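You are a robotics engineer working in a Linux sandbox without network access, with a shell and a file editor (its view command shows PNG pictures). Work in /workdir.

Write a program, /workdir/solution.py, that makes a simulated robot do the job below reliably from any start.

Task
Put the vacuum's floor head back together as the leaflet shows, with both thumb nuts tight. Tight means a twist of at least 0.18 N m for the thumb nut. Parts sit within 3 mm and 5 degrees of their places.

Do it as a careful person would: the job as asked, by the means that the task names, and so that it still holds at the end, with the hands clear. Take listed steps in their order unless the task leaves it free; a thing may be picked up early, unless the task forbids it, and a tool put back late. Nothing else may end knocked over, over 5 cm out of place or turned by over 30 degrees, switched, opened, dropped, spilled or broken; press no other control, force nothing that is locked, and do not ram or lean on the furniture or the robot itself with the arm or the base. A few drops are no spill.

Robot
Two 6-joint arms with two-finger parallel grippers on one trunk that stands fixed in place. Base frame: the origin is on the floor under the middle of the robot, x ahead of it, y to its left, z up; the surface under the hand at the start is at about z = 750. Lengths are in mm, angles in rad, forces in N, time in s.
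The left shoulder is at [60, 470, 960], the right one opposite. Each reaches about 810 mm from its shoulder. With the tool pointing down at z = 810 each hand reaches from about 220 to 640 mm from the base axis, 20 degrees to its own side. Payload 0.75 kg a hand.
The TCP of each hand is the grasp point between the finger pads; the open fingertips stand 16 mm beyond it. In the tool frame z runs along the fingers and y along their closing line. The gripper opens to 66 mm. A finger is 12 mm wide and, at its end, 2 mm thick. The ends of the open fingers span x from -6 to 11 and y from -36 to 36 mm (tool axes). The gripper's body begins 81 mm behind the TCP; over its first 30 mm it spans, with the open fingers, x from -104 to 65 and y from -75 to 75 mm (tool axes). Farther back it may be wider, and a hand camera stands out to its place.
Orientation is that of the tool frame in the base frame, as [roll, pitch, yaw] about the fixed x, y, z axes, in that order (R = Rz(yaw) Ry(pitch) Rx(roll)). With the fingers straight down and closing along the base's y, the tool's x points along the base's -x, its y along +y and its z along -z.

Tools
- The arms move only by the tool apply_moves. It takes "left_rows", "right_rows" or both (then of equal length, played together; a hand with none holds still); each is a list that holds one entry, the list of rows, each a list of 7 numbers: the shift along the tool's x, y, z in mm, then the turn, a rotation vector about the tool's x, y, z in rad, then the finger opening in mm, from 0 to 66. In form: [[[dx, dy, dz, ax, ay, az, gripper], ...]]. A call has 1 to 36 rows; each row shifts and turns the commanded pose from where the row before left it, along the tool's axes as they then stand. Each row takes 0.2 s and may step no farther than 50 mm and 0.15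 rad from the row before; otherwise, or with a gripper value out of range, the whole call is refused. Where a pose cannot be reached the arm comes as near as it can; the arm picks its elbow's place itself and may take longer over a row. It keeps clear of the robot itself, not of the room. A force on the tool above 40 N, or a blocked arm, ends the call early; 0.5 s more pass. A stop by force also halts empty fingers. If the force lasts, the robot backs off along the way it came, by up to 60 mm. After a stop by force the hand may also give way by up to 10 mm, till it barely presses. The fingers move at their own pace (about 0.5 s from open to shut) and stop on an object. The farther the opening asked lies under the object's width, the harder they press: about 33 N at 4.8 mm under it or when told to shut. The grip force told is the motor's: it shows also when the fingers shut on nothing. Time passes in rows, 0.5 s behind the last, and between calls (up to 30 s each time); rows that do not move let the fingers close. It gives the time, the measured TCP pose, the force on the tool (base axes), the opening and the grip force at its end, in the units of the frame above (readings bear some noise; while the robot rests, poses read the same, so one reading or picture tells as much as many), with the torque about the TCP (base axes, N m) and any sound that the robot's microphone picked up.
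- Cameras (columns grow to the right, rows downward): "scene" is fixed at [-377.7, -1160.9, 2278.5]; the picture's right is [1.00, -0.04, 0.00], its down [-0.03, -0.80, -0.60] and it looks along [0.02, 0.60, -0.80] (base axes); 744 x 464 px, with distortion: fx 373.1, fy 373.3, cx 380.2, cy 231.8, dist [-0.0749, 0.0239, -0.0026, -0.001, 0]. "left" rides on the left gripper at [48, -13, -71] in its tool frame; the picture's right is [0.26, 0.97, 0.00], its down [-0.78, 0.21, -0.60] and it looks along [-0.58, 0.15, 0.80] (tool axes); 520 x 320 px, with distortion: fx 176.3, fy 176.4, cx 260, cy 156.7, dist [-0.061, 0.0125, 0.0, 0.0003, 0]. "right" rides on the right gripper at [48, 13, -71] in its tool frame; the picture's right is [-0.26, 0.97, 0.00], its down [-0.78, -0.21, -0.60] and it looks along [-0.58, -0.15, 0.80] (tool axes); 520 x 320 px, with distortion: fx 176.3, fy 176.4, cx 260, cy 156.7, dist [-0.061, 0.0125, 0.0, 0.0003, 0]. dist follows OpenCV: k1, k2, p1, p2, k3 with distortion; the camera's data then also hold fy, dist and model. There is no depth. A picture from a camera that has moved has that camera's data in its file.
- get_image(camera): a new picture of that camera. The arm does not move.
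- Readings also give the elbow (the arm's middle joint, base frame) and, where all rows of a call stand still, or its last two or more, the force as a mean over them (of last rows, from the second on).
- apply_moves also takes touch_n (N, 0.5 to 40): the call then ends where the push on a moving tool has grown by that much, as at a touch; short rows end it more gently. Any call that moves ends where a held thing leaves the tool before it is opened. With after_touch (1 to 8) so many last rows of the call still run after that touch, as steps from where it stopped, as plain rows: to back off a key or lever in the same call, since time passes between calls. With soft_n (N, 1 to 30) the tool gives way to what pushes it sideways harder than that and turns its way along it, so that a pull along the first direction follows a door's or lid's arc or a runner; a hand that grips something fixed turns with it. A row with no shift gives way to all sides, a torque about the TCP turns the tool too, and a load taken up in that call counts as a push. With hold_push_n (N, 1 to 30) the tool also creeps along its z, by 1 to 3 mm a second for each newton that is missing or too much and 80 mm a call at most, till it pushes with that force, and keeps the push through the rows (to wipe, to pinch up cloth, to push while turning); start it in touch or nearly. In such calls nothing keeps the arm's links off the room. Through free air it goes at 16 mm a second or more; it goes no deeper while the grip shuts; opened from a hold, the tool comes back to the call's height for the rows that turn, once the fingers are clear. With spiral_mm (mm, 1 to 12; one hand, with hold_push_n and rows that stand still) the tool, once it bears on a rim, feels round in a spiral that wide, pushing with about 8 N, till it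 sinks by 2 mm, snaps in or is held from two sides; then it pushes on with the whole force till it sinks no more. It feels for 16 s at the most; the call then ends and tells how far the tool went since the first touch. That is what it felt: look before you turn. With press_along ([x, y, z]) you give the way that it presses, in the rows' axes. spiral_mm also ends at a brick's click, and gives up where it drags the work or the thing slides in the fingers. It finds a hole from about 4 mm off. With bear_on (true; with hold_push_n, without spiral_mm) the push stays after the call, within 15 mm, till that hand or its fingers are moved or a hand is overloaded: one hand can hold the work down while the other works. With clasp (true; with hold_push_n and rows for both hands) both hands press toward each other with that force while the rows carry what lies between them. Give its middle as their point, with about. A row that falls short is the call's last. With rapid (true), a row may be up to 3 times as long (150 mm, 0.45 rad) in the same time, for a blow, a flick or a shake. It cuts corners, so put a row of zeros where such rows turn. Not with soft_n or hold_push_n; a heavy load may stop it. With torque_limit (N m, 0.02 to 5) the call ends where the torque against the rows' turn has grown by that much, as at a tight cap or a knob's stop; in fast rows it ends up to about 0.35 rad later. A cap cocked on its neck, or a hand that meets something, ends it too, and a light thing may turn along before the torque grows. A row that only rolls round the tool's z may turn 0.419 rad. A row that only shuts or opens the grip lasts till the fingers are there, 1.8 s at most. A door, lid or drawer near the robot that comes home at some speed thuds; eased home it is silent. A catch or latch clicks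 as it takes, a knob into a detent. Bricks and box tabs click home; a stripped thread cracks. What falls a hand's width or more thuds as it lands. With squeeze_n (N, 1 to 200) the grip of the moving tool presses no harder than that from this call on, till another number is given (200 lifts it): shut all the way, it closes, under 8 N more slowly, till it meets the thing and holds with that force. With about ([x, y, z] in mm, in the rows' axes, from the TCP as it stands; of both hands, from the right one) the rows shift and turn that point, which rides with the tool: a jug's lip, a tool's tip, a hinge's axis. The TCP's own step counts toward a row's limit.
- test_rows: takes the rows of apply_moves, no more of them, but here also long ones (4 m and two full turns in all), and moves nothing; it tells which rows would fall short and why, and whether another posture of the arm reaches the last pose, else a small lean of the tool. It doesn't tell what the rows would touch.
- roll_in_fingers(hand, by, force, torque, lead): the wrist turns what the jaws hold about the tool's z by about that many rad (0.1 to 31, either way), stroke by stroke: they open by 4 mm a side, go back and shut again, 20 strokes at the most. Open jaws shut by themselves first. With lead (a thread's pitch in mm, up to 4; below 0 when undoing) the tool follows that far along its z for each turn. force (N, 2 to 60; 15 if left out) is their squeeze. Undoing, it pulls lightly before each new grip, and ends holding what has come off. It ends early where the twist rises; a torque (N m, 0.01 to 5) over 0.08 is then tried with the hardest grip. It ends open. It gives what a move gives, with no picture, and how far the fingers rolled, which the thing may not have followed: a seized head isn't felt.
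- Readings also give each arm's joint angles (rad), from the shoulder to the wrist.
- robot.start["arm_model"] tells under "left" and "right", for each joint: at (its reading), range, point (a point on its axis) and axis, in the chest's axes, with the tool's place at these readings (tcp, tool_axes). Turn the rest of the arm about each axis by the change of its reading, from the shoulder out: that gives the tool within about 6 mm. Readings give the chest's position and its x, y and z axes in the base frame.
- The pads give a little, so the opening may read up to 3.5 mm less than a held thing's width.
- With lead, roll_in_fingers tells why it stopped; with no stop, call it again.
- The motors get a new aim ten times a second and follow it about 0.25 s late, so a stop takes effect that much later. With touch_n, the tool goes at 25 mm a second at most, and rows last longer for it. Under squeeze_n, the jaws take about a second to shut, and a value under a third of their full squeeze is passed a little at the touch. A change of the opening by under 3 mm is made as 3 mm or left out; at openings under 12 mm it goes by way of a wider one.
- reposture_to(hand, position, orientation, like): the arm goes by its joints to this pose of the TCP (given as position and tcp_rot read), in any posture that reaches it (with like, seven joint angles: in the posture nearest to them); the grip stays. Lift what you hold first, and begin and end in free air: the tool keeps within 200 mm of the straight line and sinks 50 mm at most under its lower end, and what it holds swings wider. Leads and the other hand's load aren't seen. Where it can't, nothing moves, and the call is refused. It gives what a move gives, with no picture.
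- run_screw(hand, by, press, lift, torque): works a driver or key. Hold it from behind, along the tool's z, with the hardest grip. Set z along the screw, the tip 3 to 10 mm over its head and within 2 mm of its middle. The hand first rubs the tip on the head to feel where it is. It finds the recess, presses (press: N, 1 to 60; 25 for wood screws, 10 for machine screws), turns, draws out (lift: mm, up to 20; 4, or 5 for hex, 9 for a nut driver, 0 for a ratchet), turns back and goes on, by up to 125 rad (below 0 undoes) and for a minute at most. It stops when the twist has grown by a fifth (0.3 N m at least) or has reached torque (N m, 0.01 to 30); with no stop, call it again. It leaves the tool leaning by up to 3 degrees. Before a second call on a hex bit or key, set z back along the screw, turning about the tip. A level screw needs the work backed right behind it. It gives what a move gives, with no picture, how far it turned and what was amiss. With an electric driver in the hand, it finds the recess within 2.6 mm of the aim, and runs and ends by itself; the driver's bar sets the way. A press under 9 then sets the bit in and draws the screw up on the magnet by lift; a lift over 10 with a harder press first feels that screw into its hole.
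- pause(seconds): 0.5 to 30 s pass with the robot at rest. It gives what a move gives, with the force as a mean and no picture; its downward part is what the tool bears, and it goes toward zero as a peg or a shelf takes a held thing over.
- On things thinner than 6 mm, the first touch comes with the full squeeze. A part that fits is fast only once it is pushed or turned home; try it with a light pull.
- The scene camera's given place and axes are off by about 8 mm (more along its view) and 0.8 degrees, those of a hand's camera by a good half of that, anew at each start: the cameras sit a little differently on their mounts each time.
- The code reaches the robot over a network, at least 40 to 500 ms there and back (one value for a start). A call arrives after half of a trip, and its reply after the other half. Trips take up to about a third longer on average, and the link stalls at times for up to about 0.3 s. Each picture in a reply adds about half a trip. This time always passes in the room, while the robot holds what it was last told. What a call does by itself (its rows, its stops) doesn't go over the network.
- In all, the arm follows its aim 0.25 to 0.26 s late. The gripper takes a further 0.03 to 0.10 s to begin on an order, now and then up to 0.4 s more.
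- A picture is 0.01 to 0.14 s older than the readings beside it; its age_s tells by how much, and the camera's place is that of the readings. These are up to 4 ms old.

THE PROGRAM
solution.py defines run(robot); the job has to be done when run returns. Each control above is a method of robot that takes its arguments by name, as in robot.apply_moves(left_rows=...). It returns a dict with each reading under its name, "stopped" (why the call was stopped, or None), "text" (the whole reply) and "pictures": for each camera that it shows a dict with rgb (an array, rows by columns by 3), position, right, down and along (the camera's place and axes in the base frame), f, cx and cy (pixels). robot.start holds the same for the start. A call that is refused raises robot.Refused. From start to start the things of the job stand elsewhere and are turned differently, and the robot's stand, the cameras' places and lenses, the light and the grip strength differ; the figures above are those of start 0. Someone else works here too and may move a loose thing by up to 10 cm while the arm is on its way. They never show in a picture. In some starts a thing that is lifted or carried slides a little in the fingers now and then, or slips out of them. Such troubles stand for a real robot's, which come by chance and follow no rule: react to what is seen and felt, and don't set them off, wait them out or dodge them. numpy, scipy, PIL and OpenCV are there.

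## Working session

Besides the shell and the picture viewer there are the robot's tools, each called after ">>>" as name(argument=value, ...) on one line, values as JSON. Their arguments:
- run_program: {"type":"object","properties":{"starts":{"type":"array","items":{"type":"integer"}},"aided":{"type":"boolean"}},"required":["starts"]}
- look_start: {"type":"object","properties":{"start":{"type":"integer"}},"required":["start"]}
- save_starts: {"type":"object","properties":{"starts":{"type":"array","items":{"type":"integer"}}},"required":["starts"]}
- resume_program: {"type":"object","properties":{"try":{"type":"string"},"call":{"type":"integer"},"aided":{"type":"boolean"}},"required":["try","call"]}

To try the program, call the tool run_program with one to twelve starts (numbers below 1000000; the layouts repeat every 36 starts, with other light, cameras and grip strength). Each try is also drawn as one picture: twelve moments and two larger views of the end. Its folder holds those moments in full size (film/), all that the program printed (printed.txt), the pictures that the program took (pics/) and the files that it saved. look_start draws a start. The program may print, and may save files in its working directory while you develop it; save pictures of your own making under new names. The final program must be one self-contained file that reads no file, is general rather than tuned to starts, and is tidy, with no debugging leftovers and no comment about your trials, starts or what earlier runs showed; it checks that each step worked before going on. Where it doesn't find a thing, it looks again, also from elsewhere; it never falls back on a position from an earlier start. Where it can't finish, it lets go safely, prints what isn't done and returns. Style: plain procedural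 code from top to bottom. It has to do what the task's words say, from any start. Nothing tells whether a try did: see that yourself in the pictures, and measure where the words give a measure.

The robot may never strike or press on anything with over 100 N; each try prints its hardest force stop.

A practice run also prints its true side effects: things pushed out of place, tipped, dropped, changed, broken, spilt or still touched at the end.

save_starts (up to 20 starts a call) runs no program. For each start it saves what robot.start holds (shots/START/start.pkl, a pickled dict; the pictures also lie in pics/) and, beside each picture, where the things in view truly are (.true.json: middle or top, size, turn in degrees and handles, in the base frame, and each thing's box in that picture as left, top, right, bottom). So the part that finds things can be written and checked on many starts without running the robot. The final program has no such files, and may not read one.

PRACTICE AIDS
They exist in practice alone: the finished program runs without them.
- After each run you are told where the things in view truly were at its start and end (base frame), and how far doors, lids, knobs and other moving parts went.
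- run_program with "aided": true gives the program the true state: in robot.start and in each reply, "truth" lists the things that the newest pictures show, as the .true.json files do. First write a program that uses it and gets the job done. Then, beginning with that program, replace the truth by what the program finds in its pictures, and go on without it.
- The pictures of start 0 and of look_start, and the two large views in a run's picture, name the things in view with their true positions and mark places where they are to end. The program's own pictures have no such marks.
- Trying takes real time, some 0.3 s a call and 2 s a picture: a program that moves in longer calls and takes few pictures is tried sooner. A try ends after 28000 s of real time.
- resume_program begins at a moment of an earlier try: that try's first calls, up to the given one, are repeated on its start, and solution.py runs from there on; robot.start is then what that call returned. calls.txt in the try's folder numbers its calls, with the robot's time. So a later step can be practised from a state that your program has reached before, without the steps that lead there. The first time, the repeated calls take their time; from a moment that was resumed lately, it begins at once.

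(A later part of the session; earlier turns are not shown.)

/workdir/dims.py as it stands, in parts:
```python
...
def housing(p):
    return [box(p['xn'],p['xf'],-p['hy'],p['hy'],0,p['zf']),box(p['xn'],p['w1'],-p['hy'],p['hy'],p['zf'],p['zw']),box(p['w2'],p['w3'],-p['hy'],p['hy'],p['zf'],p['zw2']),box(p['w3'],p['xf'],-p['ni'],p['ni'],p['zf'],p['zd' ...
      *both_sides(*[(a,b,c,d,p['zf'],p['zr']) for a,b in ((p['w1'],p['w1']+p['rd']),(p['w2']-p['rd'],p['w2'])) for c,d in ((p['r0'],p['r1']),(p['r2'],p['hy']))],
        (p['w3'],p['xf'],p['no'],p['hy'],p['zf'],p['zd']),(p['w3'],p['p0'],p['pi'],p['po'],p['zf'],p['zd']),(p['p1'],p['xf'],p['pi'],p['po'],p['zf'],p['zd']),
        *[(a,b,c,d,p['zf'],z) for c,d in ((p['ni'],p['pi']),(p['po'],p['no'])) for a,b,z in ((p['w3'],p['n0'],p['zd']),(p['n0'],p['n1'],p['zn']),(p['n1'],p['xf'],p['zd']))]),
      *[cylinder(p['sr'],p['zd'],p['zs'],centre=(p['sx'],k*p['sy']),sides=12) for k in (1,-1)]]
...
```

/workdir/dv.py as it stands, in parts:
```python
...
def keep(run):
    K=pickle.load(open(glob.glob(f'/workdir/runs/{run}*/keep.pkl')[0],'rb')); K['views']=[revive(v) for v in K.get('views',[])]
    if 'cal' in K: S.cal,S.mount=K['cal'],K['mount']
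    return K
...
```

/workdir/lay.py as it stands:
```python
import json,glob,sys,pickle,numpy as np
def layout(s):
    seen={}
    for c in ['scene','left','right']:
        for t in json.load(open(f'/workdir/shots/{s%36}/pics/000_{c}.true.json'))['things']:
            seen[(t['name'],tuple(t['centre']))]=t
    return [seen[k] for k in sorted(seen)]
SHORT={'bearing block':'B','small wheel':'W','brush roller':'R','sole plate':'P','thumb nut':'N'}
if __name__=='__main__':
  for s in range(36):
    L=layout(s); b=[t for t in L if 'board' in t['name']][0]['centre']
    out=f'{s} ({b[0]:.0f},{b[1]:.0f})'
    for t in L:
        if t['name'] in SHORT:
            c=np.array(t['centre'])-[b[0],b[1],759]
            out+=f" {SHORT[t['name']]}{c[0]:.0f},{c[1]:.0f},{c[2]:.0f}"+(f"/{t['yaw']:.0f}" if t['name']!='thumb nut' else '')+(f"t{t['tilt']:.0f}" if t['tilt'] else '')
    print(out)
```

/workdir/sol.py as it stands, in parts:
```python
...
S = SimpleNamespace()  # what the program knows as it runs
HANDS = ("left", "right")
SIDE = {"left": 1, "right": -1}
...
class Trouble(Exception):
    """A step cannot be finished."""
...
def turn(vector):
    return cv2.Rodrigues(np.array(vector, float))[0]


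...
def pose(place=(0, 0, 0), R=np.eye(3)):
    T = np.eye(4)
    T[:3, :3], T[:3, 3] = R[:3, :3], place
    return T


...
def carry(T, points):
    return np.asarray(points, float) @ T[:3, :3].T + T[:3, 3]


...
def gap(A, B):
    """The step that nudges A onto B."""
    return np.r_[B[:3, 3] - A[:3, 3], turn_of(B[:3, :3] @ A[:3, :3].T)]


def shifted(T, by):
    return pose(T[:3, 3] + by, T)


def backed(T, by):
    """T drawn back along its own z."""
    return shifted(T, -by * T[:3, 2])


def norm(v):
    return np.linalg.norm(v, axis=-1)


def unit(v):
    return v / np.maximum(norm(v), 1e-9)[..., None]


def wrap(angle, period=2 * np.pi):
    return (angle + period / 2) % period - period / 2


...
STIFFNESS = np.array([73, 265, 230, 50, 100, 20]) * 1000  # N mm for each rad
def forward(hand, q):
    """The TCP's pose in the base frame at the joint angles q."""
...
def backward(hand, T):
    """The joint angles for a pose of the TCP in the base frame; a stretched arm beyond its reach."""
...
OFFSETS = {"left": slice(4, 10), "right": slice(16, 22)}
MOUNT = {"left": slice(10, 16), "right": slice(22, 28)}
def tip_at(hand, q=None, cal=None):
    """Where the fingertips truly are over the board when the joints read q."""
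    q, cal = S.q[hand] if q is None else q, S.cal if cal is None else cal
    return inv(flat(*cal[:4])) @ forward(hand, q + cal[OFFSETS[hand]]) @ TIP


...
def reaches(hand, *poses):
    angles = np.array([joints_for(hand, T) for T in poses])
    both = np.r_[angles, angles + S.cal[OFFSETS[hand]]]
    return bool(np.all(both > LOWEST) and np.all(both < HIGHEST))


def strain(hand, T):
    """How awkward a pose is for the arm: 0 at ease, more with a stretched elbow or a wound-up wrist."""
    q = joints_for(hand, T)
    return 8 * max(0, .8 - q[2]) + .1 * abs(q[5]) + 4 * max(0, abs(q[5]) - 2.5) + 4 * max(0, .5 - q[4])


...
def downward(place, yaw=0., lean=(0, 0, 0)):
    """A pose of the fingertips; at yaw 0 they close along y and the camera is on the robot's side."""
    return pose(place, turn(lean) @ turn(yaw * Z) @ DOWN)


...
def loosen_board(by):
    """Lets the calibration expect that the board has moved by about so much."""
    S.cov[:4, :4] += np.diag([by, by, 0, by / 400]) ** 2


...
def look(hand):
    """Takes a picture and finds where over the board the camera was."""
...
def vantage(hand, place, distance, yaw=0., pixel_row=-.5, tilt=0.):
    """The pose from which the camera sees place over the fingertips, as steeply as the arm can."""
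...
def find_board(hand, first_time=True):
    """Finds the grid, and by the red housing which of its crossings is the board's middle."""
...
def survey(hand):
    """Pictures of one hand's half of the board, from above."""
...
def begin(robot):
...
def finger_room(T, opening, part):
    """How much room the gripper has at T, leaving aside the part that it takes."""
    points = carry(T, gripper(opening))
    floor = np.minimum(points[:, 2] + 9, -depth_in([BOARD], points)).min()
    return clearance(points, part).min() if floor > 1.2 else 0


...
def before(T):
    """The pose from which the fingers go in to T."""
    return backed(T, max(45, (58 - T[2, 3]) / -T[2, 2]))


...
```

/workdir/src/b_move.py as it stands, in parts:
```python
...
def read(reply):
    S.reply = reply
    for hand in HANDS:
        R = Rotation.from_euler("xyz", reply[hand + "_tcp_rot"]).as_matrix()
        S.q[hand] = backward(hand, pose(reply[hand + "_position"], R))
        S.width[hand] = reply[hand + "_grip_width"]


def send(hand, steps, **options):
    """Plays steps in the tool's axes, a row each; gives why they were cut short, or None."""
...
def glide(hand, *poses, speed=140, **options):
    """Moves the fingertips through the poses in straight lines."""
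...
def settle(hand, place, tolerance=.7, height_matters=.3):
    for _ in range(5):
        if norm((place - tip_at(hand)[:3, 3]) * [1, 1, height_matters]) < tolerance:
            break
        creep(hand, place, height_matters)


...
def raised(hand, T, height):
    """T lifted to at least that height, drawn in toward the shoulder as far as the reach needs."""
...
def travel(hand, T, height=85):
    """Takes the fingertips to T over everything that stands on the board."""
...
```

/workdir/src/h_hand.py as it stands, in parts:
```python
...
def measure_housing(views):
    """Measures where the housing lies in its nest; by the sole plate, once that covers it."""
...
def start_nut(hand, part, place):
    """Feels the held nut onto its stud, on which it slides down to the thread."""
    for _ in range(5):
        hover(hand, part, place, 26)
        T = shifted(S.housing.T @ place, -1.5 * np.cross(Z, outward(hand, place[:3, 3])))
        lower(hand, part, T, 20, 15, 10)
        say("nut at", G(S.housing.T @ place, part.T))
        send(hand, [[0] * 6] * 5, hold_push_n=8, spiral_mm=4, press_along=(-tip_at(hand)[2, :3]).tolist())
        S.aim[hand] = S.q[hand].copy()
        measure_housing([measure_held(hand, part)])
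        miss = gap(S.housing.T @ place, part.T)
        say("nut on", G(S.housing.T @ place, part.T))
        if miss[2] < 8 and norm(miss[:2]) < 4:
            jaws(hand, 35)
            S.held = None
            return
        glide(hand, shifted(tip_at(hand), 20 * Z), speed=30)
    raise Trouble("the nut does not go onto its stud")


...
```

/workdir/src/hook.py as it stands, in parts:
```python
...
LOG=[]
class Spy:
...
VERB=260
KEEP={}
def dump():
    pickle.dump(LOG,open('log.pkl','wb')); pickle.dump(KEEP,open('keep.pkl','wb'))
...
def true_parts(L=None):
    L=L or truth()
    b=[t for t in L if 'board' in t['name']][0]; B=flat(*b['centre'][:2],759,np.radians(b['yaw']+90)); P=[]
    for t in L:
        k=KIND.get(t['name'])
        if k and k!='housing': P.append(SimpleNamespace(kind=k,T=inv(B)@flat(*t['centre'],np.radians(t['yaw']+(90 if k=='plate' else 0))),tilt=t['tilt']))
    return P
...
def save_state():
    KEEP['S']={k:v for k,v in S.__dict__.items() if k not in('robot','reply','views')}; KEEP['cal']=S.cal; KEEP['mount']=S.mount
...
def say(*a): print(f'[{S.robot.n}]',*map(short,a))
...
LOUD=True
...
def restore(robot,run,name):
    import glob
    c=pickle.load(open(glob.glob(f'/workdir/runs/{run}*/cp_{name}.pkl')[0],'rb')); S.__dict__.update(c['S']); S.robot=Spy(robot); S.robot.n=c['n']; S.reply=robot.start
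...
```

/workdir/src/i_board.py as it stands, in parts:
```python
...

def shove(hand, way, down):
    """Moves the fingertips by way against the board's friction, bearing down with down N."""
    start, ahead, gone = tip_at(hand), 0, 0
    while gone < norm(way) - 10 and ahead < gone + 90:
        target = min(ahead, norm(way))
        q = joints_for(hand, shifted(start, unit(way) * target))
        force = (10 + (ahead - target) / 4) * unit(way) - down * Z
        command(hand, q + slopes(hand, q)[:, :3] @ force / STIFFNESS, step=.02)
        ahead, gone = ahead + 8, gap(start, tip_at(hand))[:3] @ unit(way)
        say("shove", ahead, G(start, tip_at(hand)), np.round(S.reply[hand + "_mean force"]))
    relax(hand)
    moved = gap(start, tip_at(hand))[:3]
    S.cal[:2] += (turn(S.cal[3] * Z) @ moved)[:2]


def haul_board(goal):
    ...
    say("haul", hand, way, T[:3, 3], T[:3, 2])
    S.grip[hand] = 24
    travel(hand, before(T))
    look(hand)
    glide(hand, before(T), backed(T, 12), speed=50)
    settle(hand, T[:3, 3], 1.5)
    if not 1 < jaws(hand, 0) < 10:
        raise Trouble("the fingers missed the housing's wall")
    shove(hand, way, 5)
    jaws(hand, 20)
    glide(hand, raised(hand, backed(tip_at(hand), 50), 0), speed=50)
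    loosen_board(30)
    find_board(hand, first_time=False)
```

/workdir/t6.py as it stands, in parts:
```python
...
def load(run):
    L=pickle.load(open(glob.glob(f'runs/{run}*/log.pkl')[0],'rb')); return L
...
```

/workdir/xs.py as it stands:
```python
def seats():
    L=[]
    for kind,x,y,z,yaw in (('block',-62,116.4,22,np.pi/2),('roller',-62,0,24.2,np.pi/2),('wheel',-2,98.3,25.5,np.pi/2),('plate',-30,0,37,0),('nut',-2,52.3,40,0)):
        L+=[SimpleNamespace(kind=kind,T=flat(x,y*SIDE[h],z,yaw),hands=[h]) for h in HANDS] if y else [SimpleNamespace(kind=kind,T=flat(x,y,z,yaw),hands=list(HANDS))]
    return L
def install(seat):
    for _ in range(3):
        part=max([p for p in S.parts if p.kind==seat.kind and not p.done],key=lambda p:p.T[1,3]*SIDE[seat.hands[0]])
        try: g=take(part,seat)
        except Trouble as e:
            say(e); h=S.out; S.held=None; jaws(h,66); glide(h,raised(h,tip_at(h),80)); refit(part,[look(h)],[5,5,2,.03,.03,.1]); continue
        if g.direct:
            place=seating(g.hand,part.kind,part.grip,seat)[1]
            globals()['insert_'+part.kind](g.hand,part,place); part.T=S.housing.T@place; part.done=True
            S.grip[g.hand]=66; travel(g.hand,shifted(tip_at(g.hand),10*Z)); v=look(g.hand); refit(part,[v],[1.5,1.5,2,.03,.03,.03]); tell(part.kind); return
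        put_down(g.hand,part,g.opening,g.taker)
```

```bash
cd /workdir && cat > t15.py <<'EOF'
from dv import *
K=keep('043')
L=pickle.load(open('runs/043_start0/log.pkl','rb'))
def lead_of(h,o):
    q=backward(h,pose(o[h+'_position'],Rotation.from_euler('xyz',o[h+'_tcp_rot']).as_matrix()))
    J=np.array([gap(forward(h,q),forward(h,q+1e-4*e))/1e-4 for e in np.eye(6)])
    return q,-J@np.r_[o.get(h+'_mean force',o[h+'_ft_force']),1000*np.array(o[h+'_torque'])]/STIFFNESS
for i,(n,k,o) in enumerate(L,288):
    if n=='apply_moves' and (300<i<318 or 424<i<445):
        h='right' if 'right_rows' in k else 'left'
        q,l=lead_of(h,o); print(i,h,len(k[h+'_rows'][0]),tip_at(h,q)[:3,3].round(1),(l*1000).round(1),o[h+'_ft_force'],o['stopped'])
print(L[431-288][2]['text'])
EOF
python t15.py
```

```text
301 right 3 [-143.  -408.1   77.9] [-4.6 -5.4 -4.4  1.4 -0.3  7.8] [0.3, 1.3, -3.4] None
302 right 3 [-143.  -408.9   77.9] [-0.6 -4.6 -5.3  2.5 -1.3  5.6] [-1.1, -1.5, -5.4] None
303 right 3 [-143.1 -408.2   77.9] [-3.  -4.  -3.6  2.8 -1.1  8.3] [0.3, -0.2, -4.5] None
304 right 3 [-143.  -408.7   77.9] [ 2.7 -4.3 -5.7  1.8 -2.   1.3] [-1.8, -1.2, -4.7] None
305 right 17 [ -8.6 -59.4  75.8] [  4.7  -6.9 -18.4  -0.7 -33.   -6.8] [-12.8, -13.8, 0.3] None
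306 right 3 [ -5.2 -53.5  65.2] [ 0.5  7.4  5.1  0.9  1.4 -3.7] [1.8, 1.7, 2.9] None
308 right 4 [ -7.5 -56.3  58.9] [12.9  6.1 13.4  7.4 22.3 -5.7] [9.0, 7.6, 0.4] None
309 right 4 [ -8.6 -57.4  54.1] [ 1.2  5.8 14.3  0.4 24.5 -4.9] [8.7, 9.4, -0.1] None
310 right 5 [ -9.6 -55.6  51.3] [ 1.4  2.9  1.9  2.   0.9 -0.9] [0.1, -0.1, 1.2] None
311 right 5 [ -8.1 -56.3  43. ] [-4.9 20.6 13.6 -0.9  2.1 -3.5] [9.9, 11.3, 2.8] stopped in row 5 (right hand): it sank and bears again, or is held from two sides; the commanded pose is now the measured one
313 right 4 [ -7.8 -55.8  42.7] [-0.1  5.5 10.4  0.5 15.1 -1.3] [3.5, 4.3, 0.6] None
314 right 4 [ -8.9 -56.5  41.2] [  1.5  -7.1 -19.3  -0.6 -33.3   2.7] [-11.4, -13.4, 1.5] None
315 right 9 [ -3.2 -53.1  40.7] [  6.1  -5.8 -15.8   0.1 -27.4  -5.7] [-10.8, -11.3, 0.9] None
316 right 3 [ -2.6 -52.7  40.7] [  7.   -3.8 -12.    1.8 -22.    2.3] [-7.6, -9.2, 1.1] None
425 left 9 [-8.3 55.  89.2] [  1.6  -8.5 -19.6  -0.5 -36.3   0.3] [-14.0, 14.3, -1.1] None
426 left 4 [-6.8 52.9 64.8] [-3.1  7.7  5.9 -1.2  2.8 -6.1] [1.6, -1.7, 3.2] None
428 left 5 [-9.  56.2 54.9] [4.1 6.4 6.5 5.  6.7 6.5] [1.7, -2.9, 2.2] None
429 left 4 [-7.3 56.2 54.8] [ 9.2  2.7 -0.4  6.3 -5.6  5.4] [-2.4, 0.6, 2.0] None
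430 left 5 [-6.1 56.3 48.6] [ 4.9  6.9  3.4  4.8 -2.1  5.3] [-1.0, -0.1, 3.5] None
431 left 5 [-6.3 56.2 41.1] [ 5.6 25.5 18.8  2.8 10.8 -4.4] [0.6, -1.2, 9.1] None
433 left 4 [-9.7 61.  33.9] [-0.9 16.6 13.4  4.2  8.6 -0.2] [1.6, -1.7, 6.6] None
434 left 9 [-0.9 67.6 33.7] [-23.7  15.   -0.2 -11.  -21.3  -8.3] [0.2, 3.5, 10.5] None
435 left 3 [-0.3 65.8 33.8] [-19.9  20.1  12.7  -8.6   0.6   1.5] [3.2, 0.7, 9.9] None
437 left 8 [ 1.6 64.6 33.6] [-38.2  13.8 -12.8 -17.4 -46.9 -12.2] [-13.0, 20.7, 12.7] None
438 left 9 [-5.  44.4 34.1] [-32.6  -4.5 -18.6 -17.2 -38.2  -9.5] [-10.0, 17.3, 2.9] None
439 left 9 [-8.6 44.4 36.6] [-15.3  -8.5  -4.2  -7.9   2.6   3.8] [1.7, 0.8, -4.3] None
440 left 7 [-6.4 42.1 49.2] [  2.7 -10.2 -18.4  -0.3 -30.9   3.7] [-11.2, 11.5, -1.1] None
441 left 5 [-1.4 47.8 44.2] [ 5.1  7.  16.5  3.9 30.3  5.2] [10.2, -12.0, -0.4] None
442 left 4 [-2.  47.5 44. ] [ 5.  11.1 22.4  0.8 39.4  2.5] [13.8, -15.4, 0.1] None
443 left 26 [ 1.8 52.  43.6] [ 5.3  4.5  9.8  2.3 16.4  7.4] [10.6, -11.9, 0.3] None
444 left 4 [ 1.6 53.2 43.4] [ 1.6  0.2  4.6 -0.4 10.6 -2.3] [5.3, -5.9, -0.5] None
clock: 973.1
left_position: [456.4, 51.0, 816.9]
left_tcp_rot: [-3.098, 0.075, 2.351]
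left_ft_force: [0.6, -1.2, 9.1]
left_mean force: [1.58, -2.53, 10.39]
left_torque: [-0.21, -0.28, -0.07]
left_grip_width: 23.0
left_grasp_force: 32.6
left_joint angles: [0.798, 0.908, 0.0, 0.941, 0.045, 1.22, -0.009]
left_elbow: [251.0, 274.2, 1097.9]
right_position: [340.7, -397.8, 972.8]
right_tcp_rot: [3.119, 0.056, 3.126]
right_ft_force: [6.7, 2.6, -0.3]
right_mean force: [6.34, 2.21, -0.25]
right_torque: [-0.07, -0.11, 0.08]
right_grip_width: 33.8
right_grasp_force: 0.1
right_joint angles: [0.248, -0.22, 0.0, 2.108, 0.009, 1.194, 0.258]
right_elbow: [53.1, -472.1, 1265.9]
left joints allow a turn about the tool's z of: [2.967, -2.967]
the left tool went since the first touch: [-0.8, 0.9, -1.0]
chest position: [0.0, -0.1, 960.0]
chest axes: [[1.0, 0.0, 0.0001], [0.0, 1.0, 0.0001], [-0.0001, -0.0001, 1.0]]
```

```bash
cd /workdir && python - <<'EOF'
s=open('src/h_hand.py').read()
s=s.replace('''        send(hand, [[0] * 6] * 5, hold_push_n=8, spiral_mm=4, press_along=(-tip_at(hand)[2, :3]).tolist())
        S.aim[hand] = S.q[hand].copy()
''','''        down = -tip_at(hand)[2, :3]
        if not send(hand, [[0] * 6] * 5, hold_push_n=8, spiral_mm=4, press_along=down.tolist()):
            send(hand, [[*down, 0, 0, 0]] * 12, touch_n=.5)  # a stop takes the command back to the arm
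        S.aim[hand] = S.q[hand].copy()
''')
open('src/h_hand.py','w').write(s)
s=open('src/i_board.py').read()
s=s.replace('''def shove(hand, way, down):
    """Moves the fingertips by way against the board's friction, bearing down with down N."""''','''def shove(hand, way, down, slack):
    """Moves the fingertips by way, bearing down with down N; after some slack the board comes along."""''')
s=s.replace('''    moved = gap(start, tip_at(hand))[:3]
''','''    moved = gap(start, tip_at(hand))[:3] - slack * unit(way)
''')
s=s.replace("shove(hand, way, 5)","shove(hand, way, 5, 2)")
s+='''def push_board(way):
    """Pushes the board along x or y, with the shut fingertips on the mat against the housing."""
    along = unit(way)
    aside = np.clip(wrap(S.cal[3] - S.home[2]) * 280 ** 2 / norm(way), -60, 60)
    place = carry(S.housing.T, (-102, aside, 3) if along[0] else (-5, -137 * along[1], 3))
    way = way + 22 * along
    options = []
    for hand in HANDS:
        for yaw in np.arange(4) * np.pi / 2:
            for lean in (.3, .4, .5, .6):
                T = downward(place, yaw, lean * np.cross(along, Z))
                if (reaches(hand, T, before(T), shifted(T, way), before(shifted(T, way)))
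                        and finger_room(shifted(T, 7 * along), 0, None) > 1):
                    options.append((strain(hand, T) + strain(hand, shifted(T, way)) + lean, len(options), hand, T))
    if not options:
        raise Trouble("the housing is out of reach")
    _, _, hand, T = min(options)
    say("push", hand, way, T[:3, 3], T[:3, 2])
    S.grip[hand] = 0
    travel(hand, before(T))
    glide(hand, backed(T, 12), speed=50)
    settle(hand, T[:3, 3], 2)
    shove(hand, way, 6, 14)
    S.grip[hand] = 0
    glide(hand, raised(hand, before(tip_at(hand)), 0), speed=50)
    S.grip[hand] = 66
    loosen_board(12)
    for yaw in (-1.57, -.8, 0):
        T = vantage(hand, (-90, 90 * SIDE[hand], 0), 250, yaw * SIDE[hand])
        if T is not None:
            travel(hand, T)
            view = look(hand)
            if view.located:
                return measure_housing([view])
    raise Trouble("the board was lost from sight")


def return_board():
    """Pushes the board back to where it lay, stopping a little short of the things behind it."""
    for axis in (1, 0, 1, 0):
        way = turn(-S.cal[3] * Z) @ np.r_[S.home[:2] - [14, 0] - S.cal[:2], 0]
        say("return", way, S.cal[3] - S.home[2])
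        if abs(way[axis]) > 16 and (axis == 1 or way[0] > 0):
            push_board(way * np.eye(3)[axis])
    if norm(S.home[:2] - S.cal[:2]) > 42:
        raise Trouble("the board is not back in its place")


'''
open('src/i_board.py','w').write(s)
EOF
cat > x8.py <<'EOF'
def run(robot):
    global LOUD,VERB
    try:
        restore(robot,'043','s6'); LOUD=True
        say(S.cal[:4]); S.home=np.r_[S.cal[:2]+[45,45],S.cal[3]+.015]
        return_board()
        S.home[1]-=45; return_board()
    except Exception: traceback.print_exc(file=__import__('sys').stdout)
    save_state(); dump()
EOF
./mk xs.py x8.py
```

```text
(no output)
```

>>> resume_program(try="043_start0", call=516, aided=true)

```text
start 0: the program ran to its end; ended at 1297 s after 54 calls; force stops 0; side effects: none; picture: runs/044_start0/film.png
truly, at the start (base frame, mm): bearing block middle [371.0, 345.0, 777.0], turned 52.0 degrees; small wheel middle [303.0, -333.0, 779.0], turned -46.0 degrees; bearing block middle [304.0, 74.0, 777.0], turned 138.0 degrees; small wheel middle [625.0, -118.0, 779.0], turned 130.0 degrees; brush roller middle [575.0, 250.0, 775.0], turned -178.0 degrees; sole plate middle [530.0, -295.0, 774.0], turned -90.0 degrees; thumb nut middle [343.0, -408.0, 765.0], turned -4.0 degrees; thumb nut middle [422.0, -162.0, 765.0], turned 165.0 degrees; floor head housing middle [484.0, 0.0, 781.0], turned -90.0 degrees; vacuum repair board middle [485.0, 0.0, 764.0], turned -90.0 degrees
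truly, at the end (base frame, mm): small wheel middle [508.0, -106.0, 785.0], turned -88.0 degrees; bearing block middle [449.0, -126.0, 781.0], turned 92.0 degrees; small wheel middle [502.0, 89.0, 785.0], turned -88.0 degrees; brush roller middle [445.0, -9.0, 783.0], turned 92.0 degrees; sole plate middle [477.0, -9.0, 796.0], turned -88.0 degrees; thumb nut middle [507.0, -60.0, 798.0], turned 22.0 degrees; thumb nut middle [504.0, 44.0, 798.0], turned 99.0 degrees; floor head housing middle [506.0, -8.0, 781.0], turned -88.0 degrees; vacuum repair board middle [507.0, -7.0, 764.0], turned -88.0 degrees; floor head leaflet middle [801.0, -95.0, 883.0], turned -87.0 degrees
[516] [454.41  -3.38 759.45  -0.02]
[516] return [30.29 45.48  0.  ] -0.01
[516] push right [ 0.   67.48  0.  ] [  -6.63 -135.48    3.  ] [ 0.    0.39 -0.92]
[522] shove 8 [-4.2  6.9 -0.3] [-1. -6. 12.] [ 0. -7.  2.]
[523] shove 16 [-2.5  7.7 -0.3] [-1. -4.  2.] [ -8. -15.   6.]
[524] shove 24 [-1.4 12.  -1.3] [-10.   1.   4.] [-10. -19.   8.]
[525] shove 32 [-1.1 18.6 -1.4] [-9.  3. -2.] [ -8. -18.   6.]
[526] shove 40 [-0.9 28.2 -1.5] [-8.  1. -3.] [ -7. -17.   6.]
[527] shove 48 [-1.2 35.3 -1.3] [-14.   3.  -4.] [ -8. -18.   6.]
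[528] shove 56 [-1.6 43.6 -1.4] [-13.   3.  -4.] [ -7. -16.   5.]
[529] shove 64 [-1.7 52.4 -1.6] [-11.   0.   0.] [ -8. -17.   6.]
[530] shove 72 [-1.2 59.8 -1.7] [-8.  3. -5.] [ -9. -19.   7.]
[534]    refit plate [ 0.  -0.   0.9] [ 1. -2. -6.] 0.88 876
[534] return [29.42 -3.32  0.  ] -0.02
[534] push right [51.42 -0.    0.  ] [-104.03  -40.45    3.  ] [ 0.39  0.   -0.92]
[539] shove 8 [11.4 -4.7  0. ] [  7.  -5. -14.] [-5.  5.  1.]
[540] shove 16 [11.6 -5.1  0.2] [-7.  1. -7.] [-15. -13.   6.]
[541] shove 24 [18.9 -4.5 -0. ] [-4.  4. -7.] [-15. -12.   6.]
[542] shove 32 [28.  -4.4  0. ] [-4.  6. -7.] [-15. -11.   5.]
[543] shove 40 [40.8 -7.3  0.2] [-3. -0. -9.] [-14. -11.   6.]
[544] shove 48 [40.9 -7.5  0.2] [-14.   7.  -9.] [-20. -19.   9.]
[545] shove 56 [51.5 -5.9  0.1] [-7.  4. -9.] [-18. -16.   7.]
[549]    refit plate [ 2.  -0.1  0.8] [ 1. -2.  0.] 0.89 862
[549] return [-9.02 -5.79  0.  ] 0.03
[549] return [-9.02 -5.79  0.  ] 0.03
[549] return [-10.22 -50.77   0.  ] 0.03
[549] push left [ -0.   -72.77   0.  ] [ -4.44 138.21   3.  ] [ 0.   -0.39 -0.92]
[555] shove 8 [ -8.6 -13.3   1.1] [ -7.   7. -24.] [-1.  6.  2.]
[556] shove 16 [ -8.1 -13.4   0.6] [ -4.   9. -17.] [-11.  13.   5.]
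[557] shove 24 [ -7.4 -13.5  -0.1] [  6.  17. -16.] [-17.  20.   9.]
[558] shove 32 [ -6.1 -21.5  -0.1] [ 6. 15. -9.] [-12.  17.   6.]
[559] shove 40 [ -5.8 -31.7  -0.1] [ 5. 10. -8.] [-11.  16.   5.]
[560] shove 48 [ -5.6 -39.2  -0.2] [  7.   9. -12.] [-11.  16.   5.]
[561] shove 56 [ -5.3 -47.3  -0.1] [  3.  10. -11.] [-10.  16.   4.]
[562] shove 64 [ -4.5 -53.2  -0.2] [  6.  12. -11.] [-13.  18.   6.]
[563] shove 72 [ -4.2 -60.9  -0.4] [ 5.  9. -7.] [-11.  17.   5.]
[564] shove 80 [ -3.8 -70.3  -0.4] [ 4.  7. -8.] [-10.  16.   5.]
[570]    refit plate [-0.1 -1.6  0.4] [-2.  1. -2.] 0.92 664
[570] return [-14.85   6.45   0.  ] 0.03
[570] return [-14.85   6.45   0.  ] 0.03
[570] return [-14.85   6.45   0.  ] 0.03
```

```bash
cd /workdir && cat runs/044*/printed.txt | cut -c1-220
```

```text
[516] [454.41  -3.38 759.45  -0.02]
[516] return [30.29 45.48  0.  ] -0.01
[516] push right [ 0.   67.48  0.  ] [  -6.63 -135.48    3.  ] [ 0.    0.39 -0.92]
[522] shove 8 [-4.2  6.9 -0.3] [-1. -6. 12.] [ 0. -7.  2.]
[523] shove 16 [-2.5  7.7 -0.3] [-1. -4.  2.] [ -8. -15.   6.]
[524] shove 24 [-1.4 12.  -1.3] [-10.   1.   4.] [-10. -19.   8.]
[525] shove 32 [-1.1 18.6 -1.4] [-9.  3. -2.] [ -8. -18.   6.]
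[526] shove 40 [-0.9 28.2 -1.5] [-8.  1. -3.] [ -7. -17.   6.]
[527] shove 48 [-1.2 35.3 -1.3] [-14.   3.  -4.] [ -8. -18.   6.]
[528] shove 56 [-1.6 43.6 -1.4] [-13.   3.  -4.] [ -7. -16.   5.]
[529] shove 64 [-1.7 52.4 -1.6] [-11.   0.   0.] [ -8. -17.   6.]
[530] shove 72 [-1.2 59.8 -1.7] [-8.  3. -5.] [ -9. -19.   7.]
[534]    refit plate [ 0.  -0.   0.9] [ 1. -2. -6.] 0.88 876
[534] return [29.42 -3.32  0.  ] -0.02
[534] push right [51.42 -0.    0.  ] [-104.03  -40.45    3.  ] [ 0.39  0.   -0.92]
[539] shove 8 [11.4 -4.7  0. ] [  7.  -5. -14.] [-5.  5.  1.]
[540] shove 16 [11.6 -5.1  0.2] [-7.  1. -7.] [-15. -13.   6.]
[541] shove 24 [18.9 -4.5 -0. ] [-4.  4. -7.] [-15. -12.   6.]
[542] shove 32 [28.  -4.4  0. ] [-4.  6. -7.] [-15. -11.   5.]
[543] shove 40 [40.8 -7.3  0.2] [-3. -0. -9.] [-14. -11.   6.]
[544] shove 48 [40.9 -7.5  0.2] [-14.   7.  -9.] [-20. -19.   9.]
[545] shove 56 [51.5 -5.9  0.1] [-7.  4. -9.] [-18. -16.   7.]
[549]    refit plate [ 2.  -0.1  0.8] [ 1. -2.  0.] 0.89 862
[549] return [-9.02 -5.79  0.  ] 0.03
[549] return [-9.02 -5.79  0.  ] 0.03
[549] return [-10.22 -50.77   0.  ] 0.03
[549] push left [ -0.   -72.77   0.  ] [ -4.44 138.21   3.  ] [ 0.   -0.39 -0.92]
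[555] shove 8 [ -8.6 -13.3   1.1] [ -7.   7. -24.] [-1.  6.  2.]
[556] shove 16 [ -8.1 -13.4   0.6] [ -4.   9. -17.] [-11.  13.   5.]
[557] shove 24 [ -7.4 -13.5  -0.1] [  6.  17. -16.] [-17.  20.   9.]
[558] shove 32 [ -6.1 -21.5  -0.1] [ 6. 15. -9.] [-12.  17.   6.]
[559] shove 40 [ -5.8 -31.7  -0.1] [ 5. 10. -8.] [-11.  16.   5.]
[560] shove 48 [ -5.6 -39.2  -0.2] [  7.   9. -12.] [-11.  16.   5.]
[561] shove 56 [ -5.3 -47.3  -0.1] [  3.  10. -11.] [-10.  16.   4.]
[562] shove 64 [ -4.5 -53.2  -0.2] [  6.  12. -11.] [-13.  18.   6.]
[563] shove 72 [ -4.2 -60.9  -0.4] [ 5.  9. -7.] [-11.  17.   5.]
[564] shove 80 [ -3.8 -70.3  -0.4] [ 4.  7. -8.] [-10.  16.   5.]
[570]    refit plate [-0.1 -1.6  0.4] [-2.  1. -2.] 0.92 664
[570] return [-14.85   6.45   0.  ] 0.03
[570] return [-14.85   6.45   0.  ] 0.03
[570] return [-14.85   6.45   0.  ] 0.03
```

```bash
cd /workdir && cat x1.py t9.py lay.py; python t9.py 016_start5; ls pics | head -30
```

```text
def run(robot):
    begin(Spy(robot))
    try:
        V=[]
        for h in HANDS:
            find_board(h); V+=survey(h); print(h,S.cal[:4],S.cal[OFFSETS[h]]*1000,S.cal[MOUNT[h]][:3],''.join(str(int(v.located)) for v in V))
        KEEP['views']=[{**v.__dict__,'rgb':v.rgb.astype(np.uint8),'free':v.free.astype(np.uint8)} for v in V]; KEEP['cal']=S.cal; KEEP['mount']=S.mount
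        rng=np.random.default_rng(int(S.cal[4]*1e6)%1000); R=KEEP['R']=[]
        for k in range(MOTION):
                T=inv(flat(*S.cal[:4]))@downward((rng.uniform(380,440),-rng.uniform(60,200),759+65),rng.uniform(-1,1))
                travel(h,shifted(T,20*Z)); row=[gap(tip_at(h),T)]
                for dz in (10,4,0,0,0):
                    G=shifted(T,dz*Z)
                    if k%2: creep(h,G[:3,3])
                    else: glide(h,G if norm(gap(tip_at(h),G)[3:])>.012 else pose(G[:3,3],tip_at(h)),speed=25)
                    row.append(gap(tip_at(h),G))
                R.append((k%2,row)); travel(h,shifted(T,[-30,-60,40]))
    except Exception: traceback.print_exc(file=__import__('sys').stdout)
    dump()
MOTION=6
from dv import *
K=keep(sys.argv[1]); V=K['views']
montage([gam(v.rgb,.75) for v in V],'pics/a.png',.95,4,[f'{i} {v.hand} {v.located}' for i,v in enumerate(V)])
import json,glob,sys,pickle,numpy as np
def layout(s):
    seen={}
    for c in ['scene','left','right']:
        for t in json.load(open(f'/workdir/shots/{s%36}/pics/000_{c}.true.json'))['things']:
            seen[(t['name'],tuple(t['centre']))]=t
    return [seen[k] for k in sorted(seen)]
SHORT={'bearing block':'B','small wheel':'W','brush roller':'R','sole plate':'P','thumb nut':'N'}
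if __name__=='__main__':
  for s in range(36):
    L=layout(s); b=[t for t in L if 'board' in t['name']][0]['centre']
    out=f'{s} ({b[0]:.0f},{b[1]:.0f})'
    for t in L:
        if t['name'] in SHORT:
            c=np.array(t['centre'])-[b[0],b[1],759]
            out+=f" {SHORT[t['name']]}{c[0]:.0f},{c[1]:.0f},{c[2]:.0f}"+(f"/{t['yaw']:.0f}" if t['name']!='thumb nut' else '')+(f"t{t['tilt']:.0f}" if t['tilt'] else '')
    print(out)
a.png
b.png
c.png
```

View /workdir/pics/a.png

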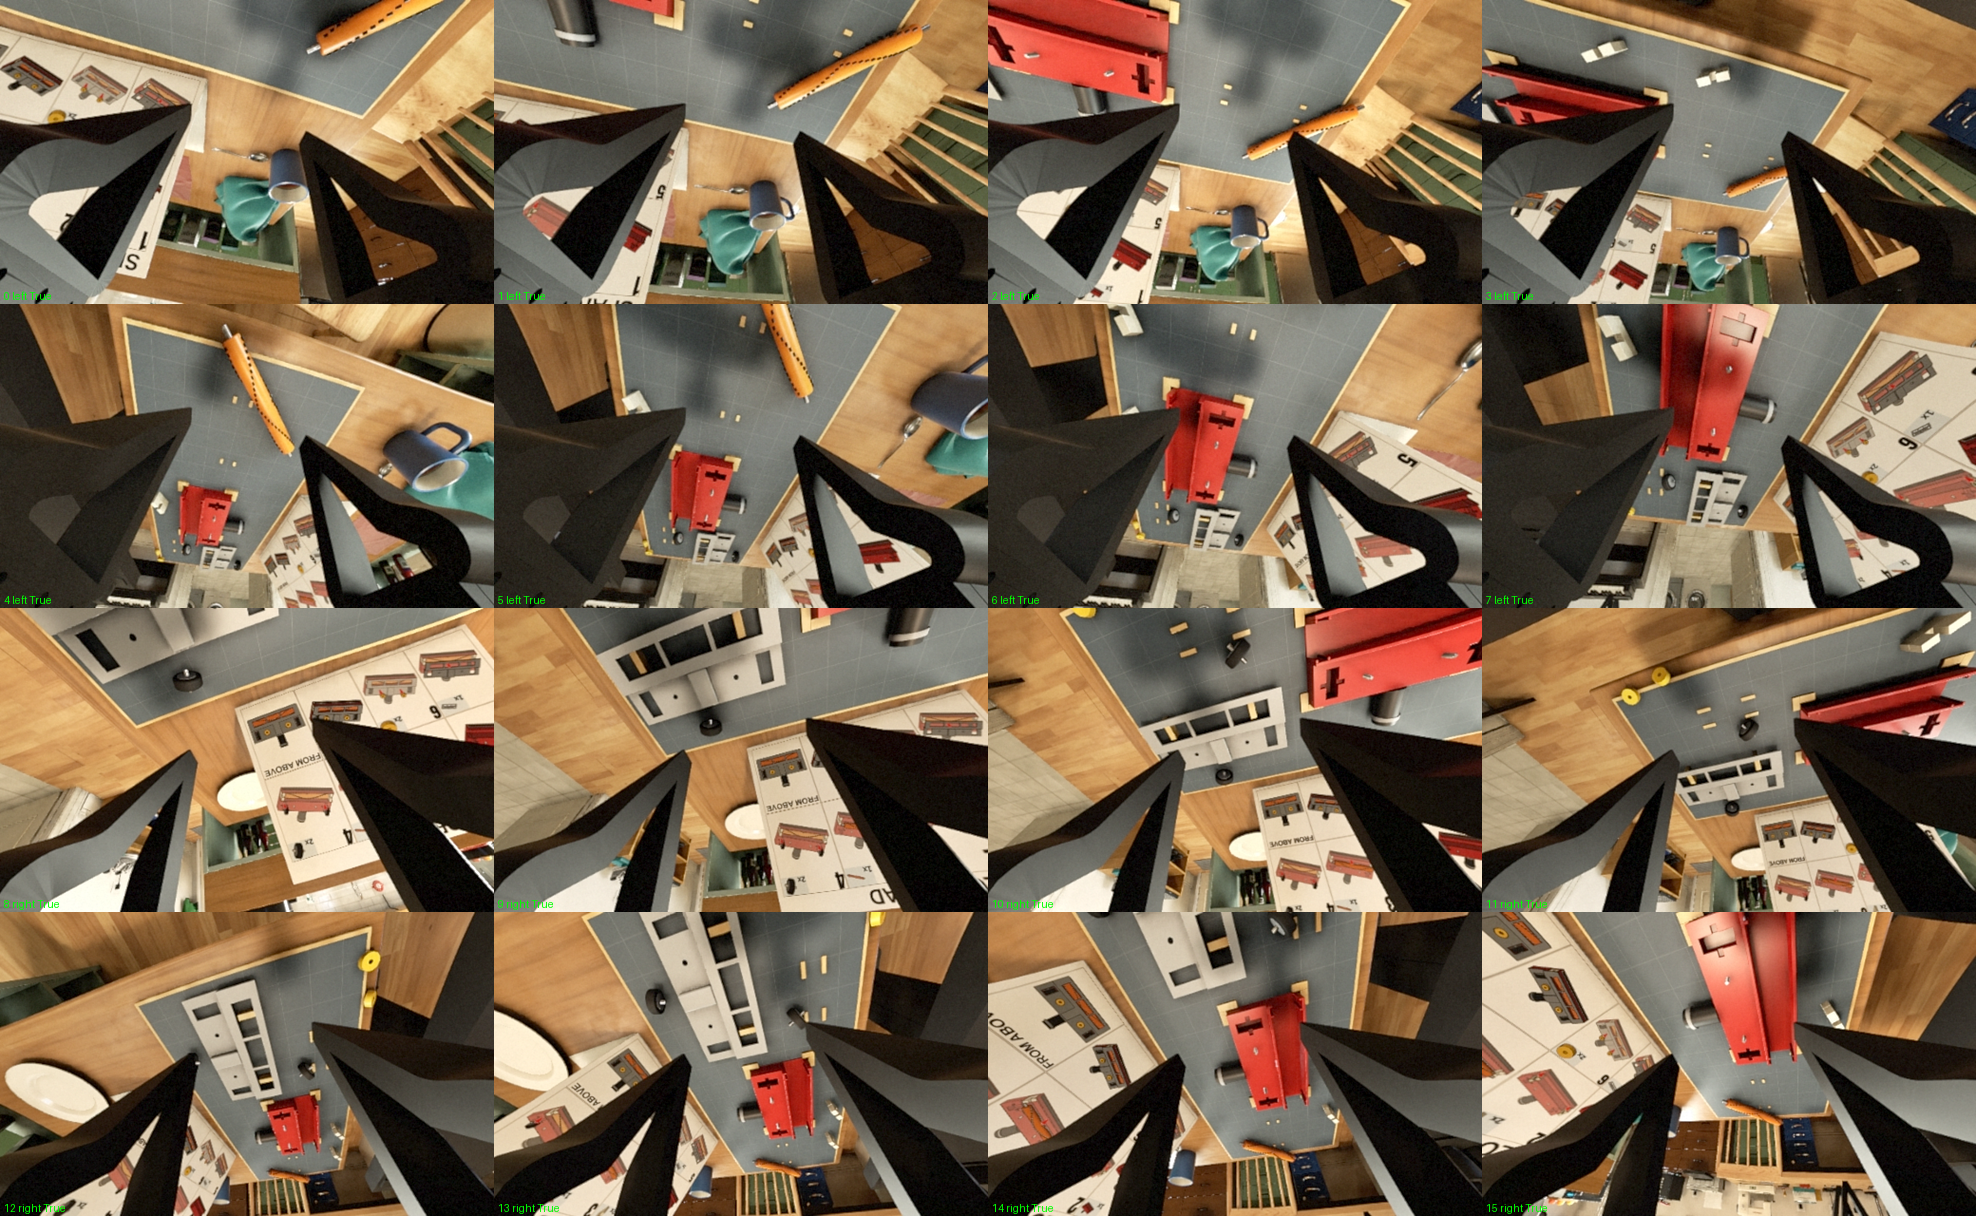

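```bash
cd /workdir && cat > x1.py <<'EOF'
def run(robot):
    begin(Spy(robot))
    try:
        V=[]; KEEP['true']=true_parts()
        for h in HANDS:
            find_board(h); V+=survey(h); print(h,S.cal[:4],S.cal[OFFSETS[h]]*1000,S.cal[MOUNT[h]][:3],''.join(str(int(v.located)) for v in V))
    except Exception: traceback.print_exc(file=__import__('sys').stdout)
    KEEP['views']=[{**{k:x for k,x in v.__dict__.items() if k not in('smooth','mat')},'rgb':v.rgb.astype(np.uint8),'free':v.free.astype(np.uint8)} for v in V]; KEEP['cal']=S.cal; KEEP['mount']=S.mount
    KEEP['true2']=true_parts(); LOG.clear(); dump()
def say(*a): pass
EOF
./mk x1.py; df -h /workdir | tail -1
```

```text
/dev/vda        252G  2.8G   79G   4% /
```

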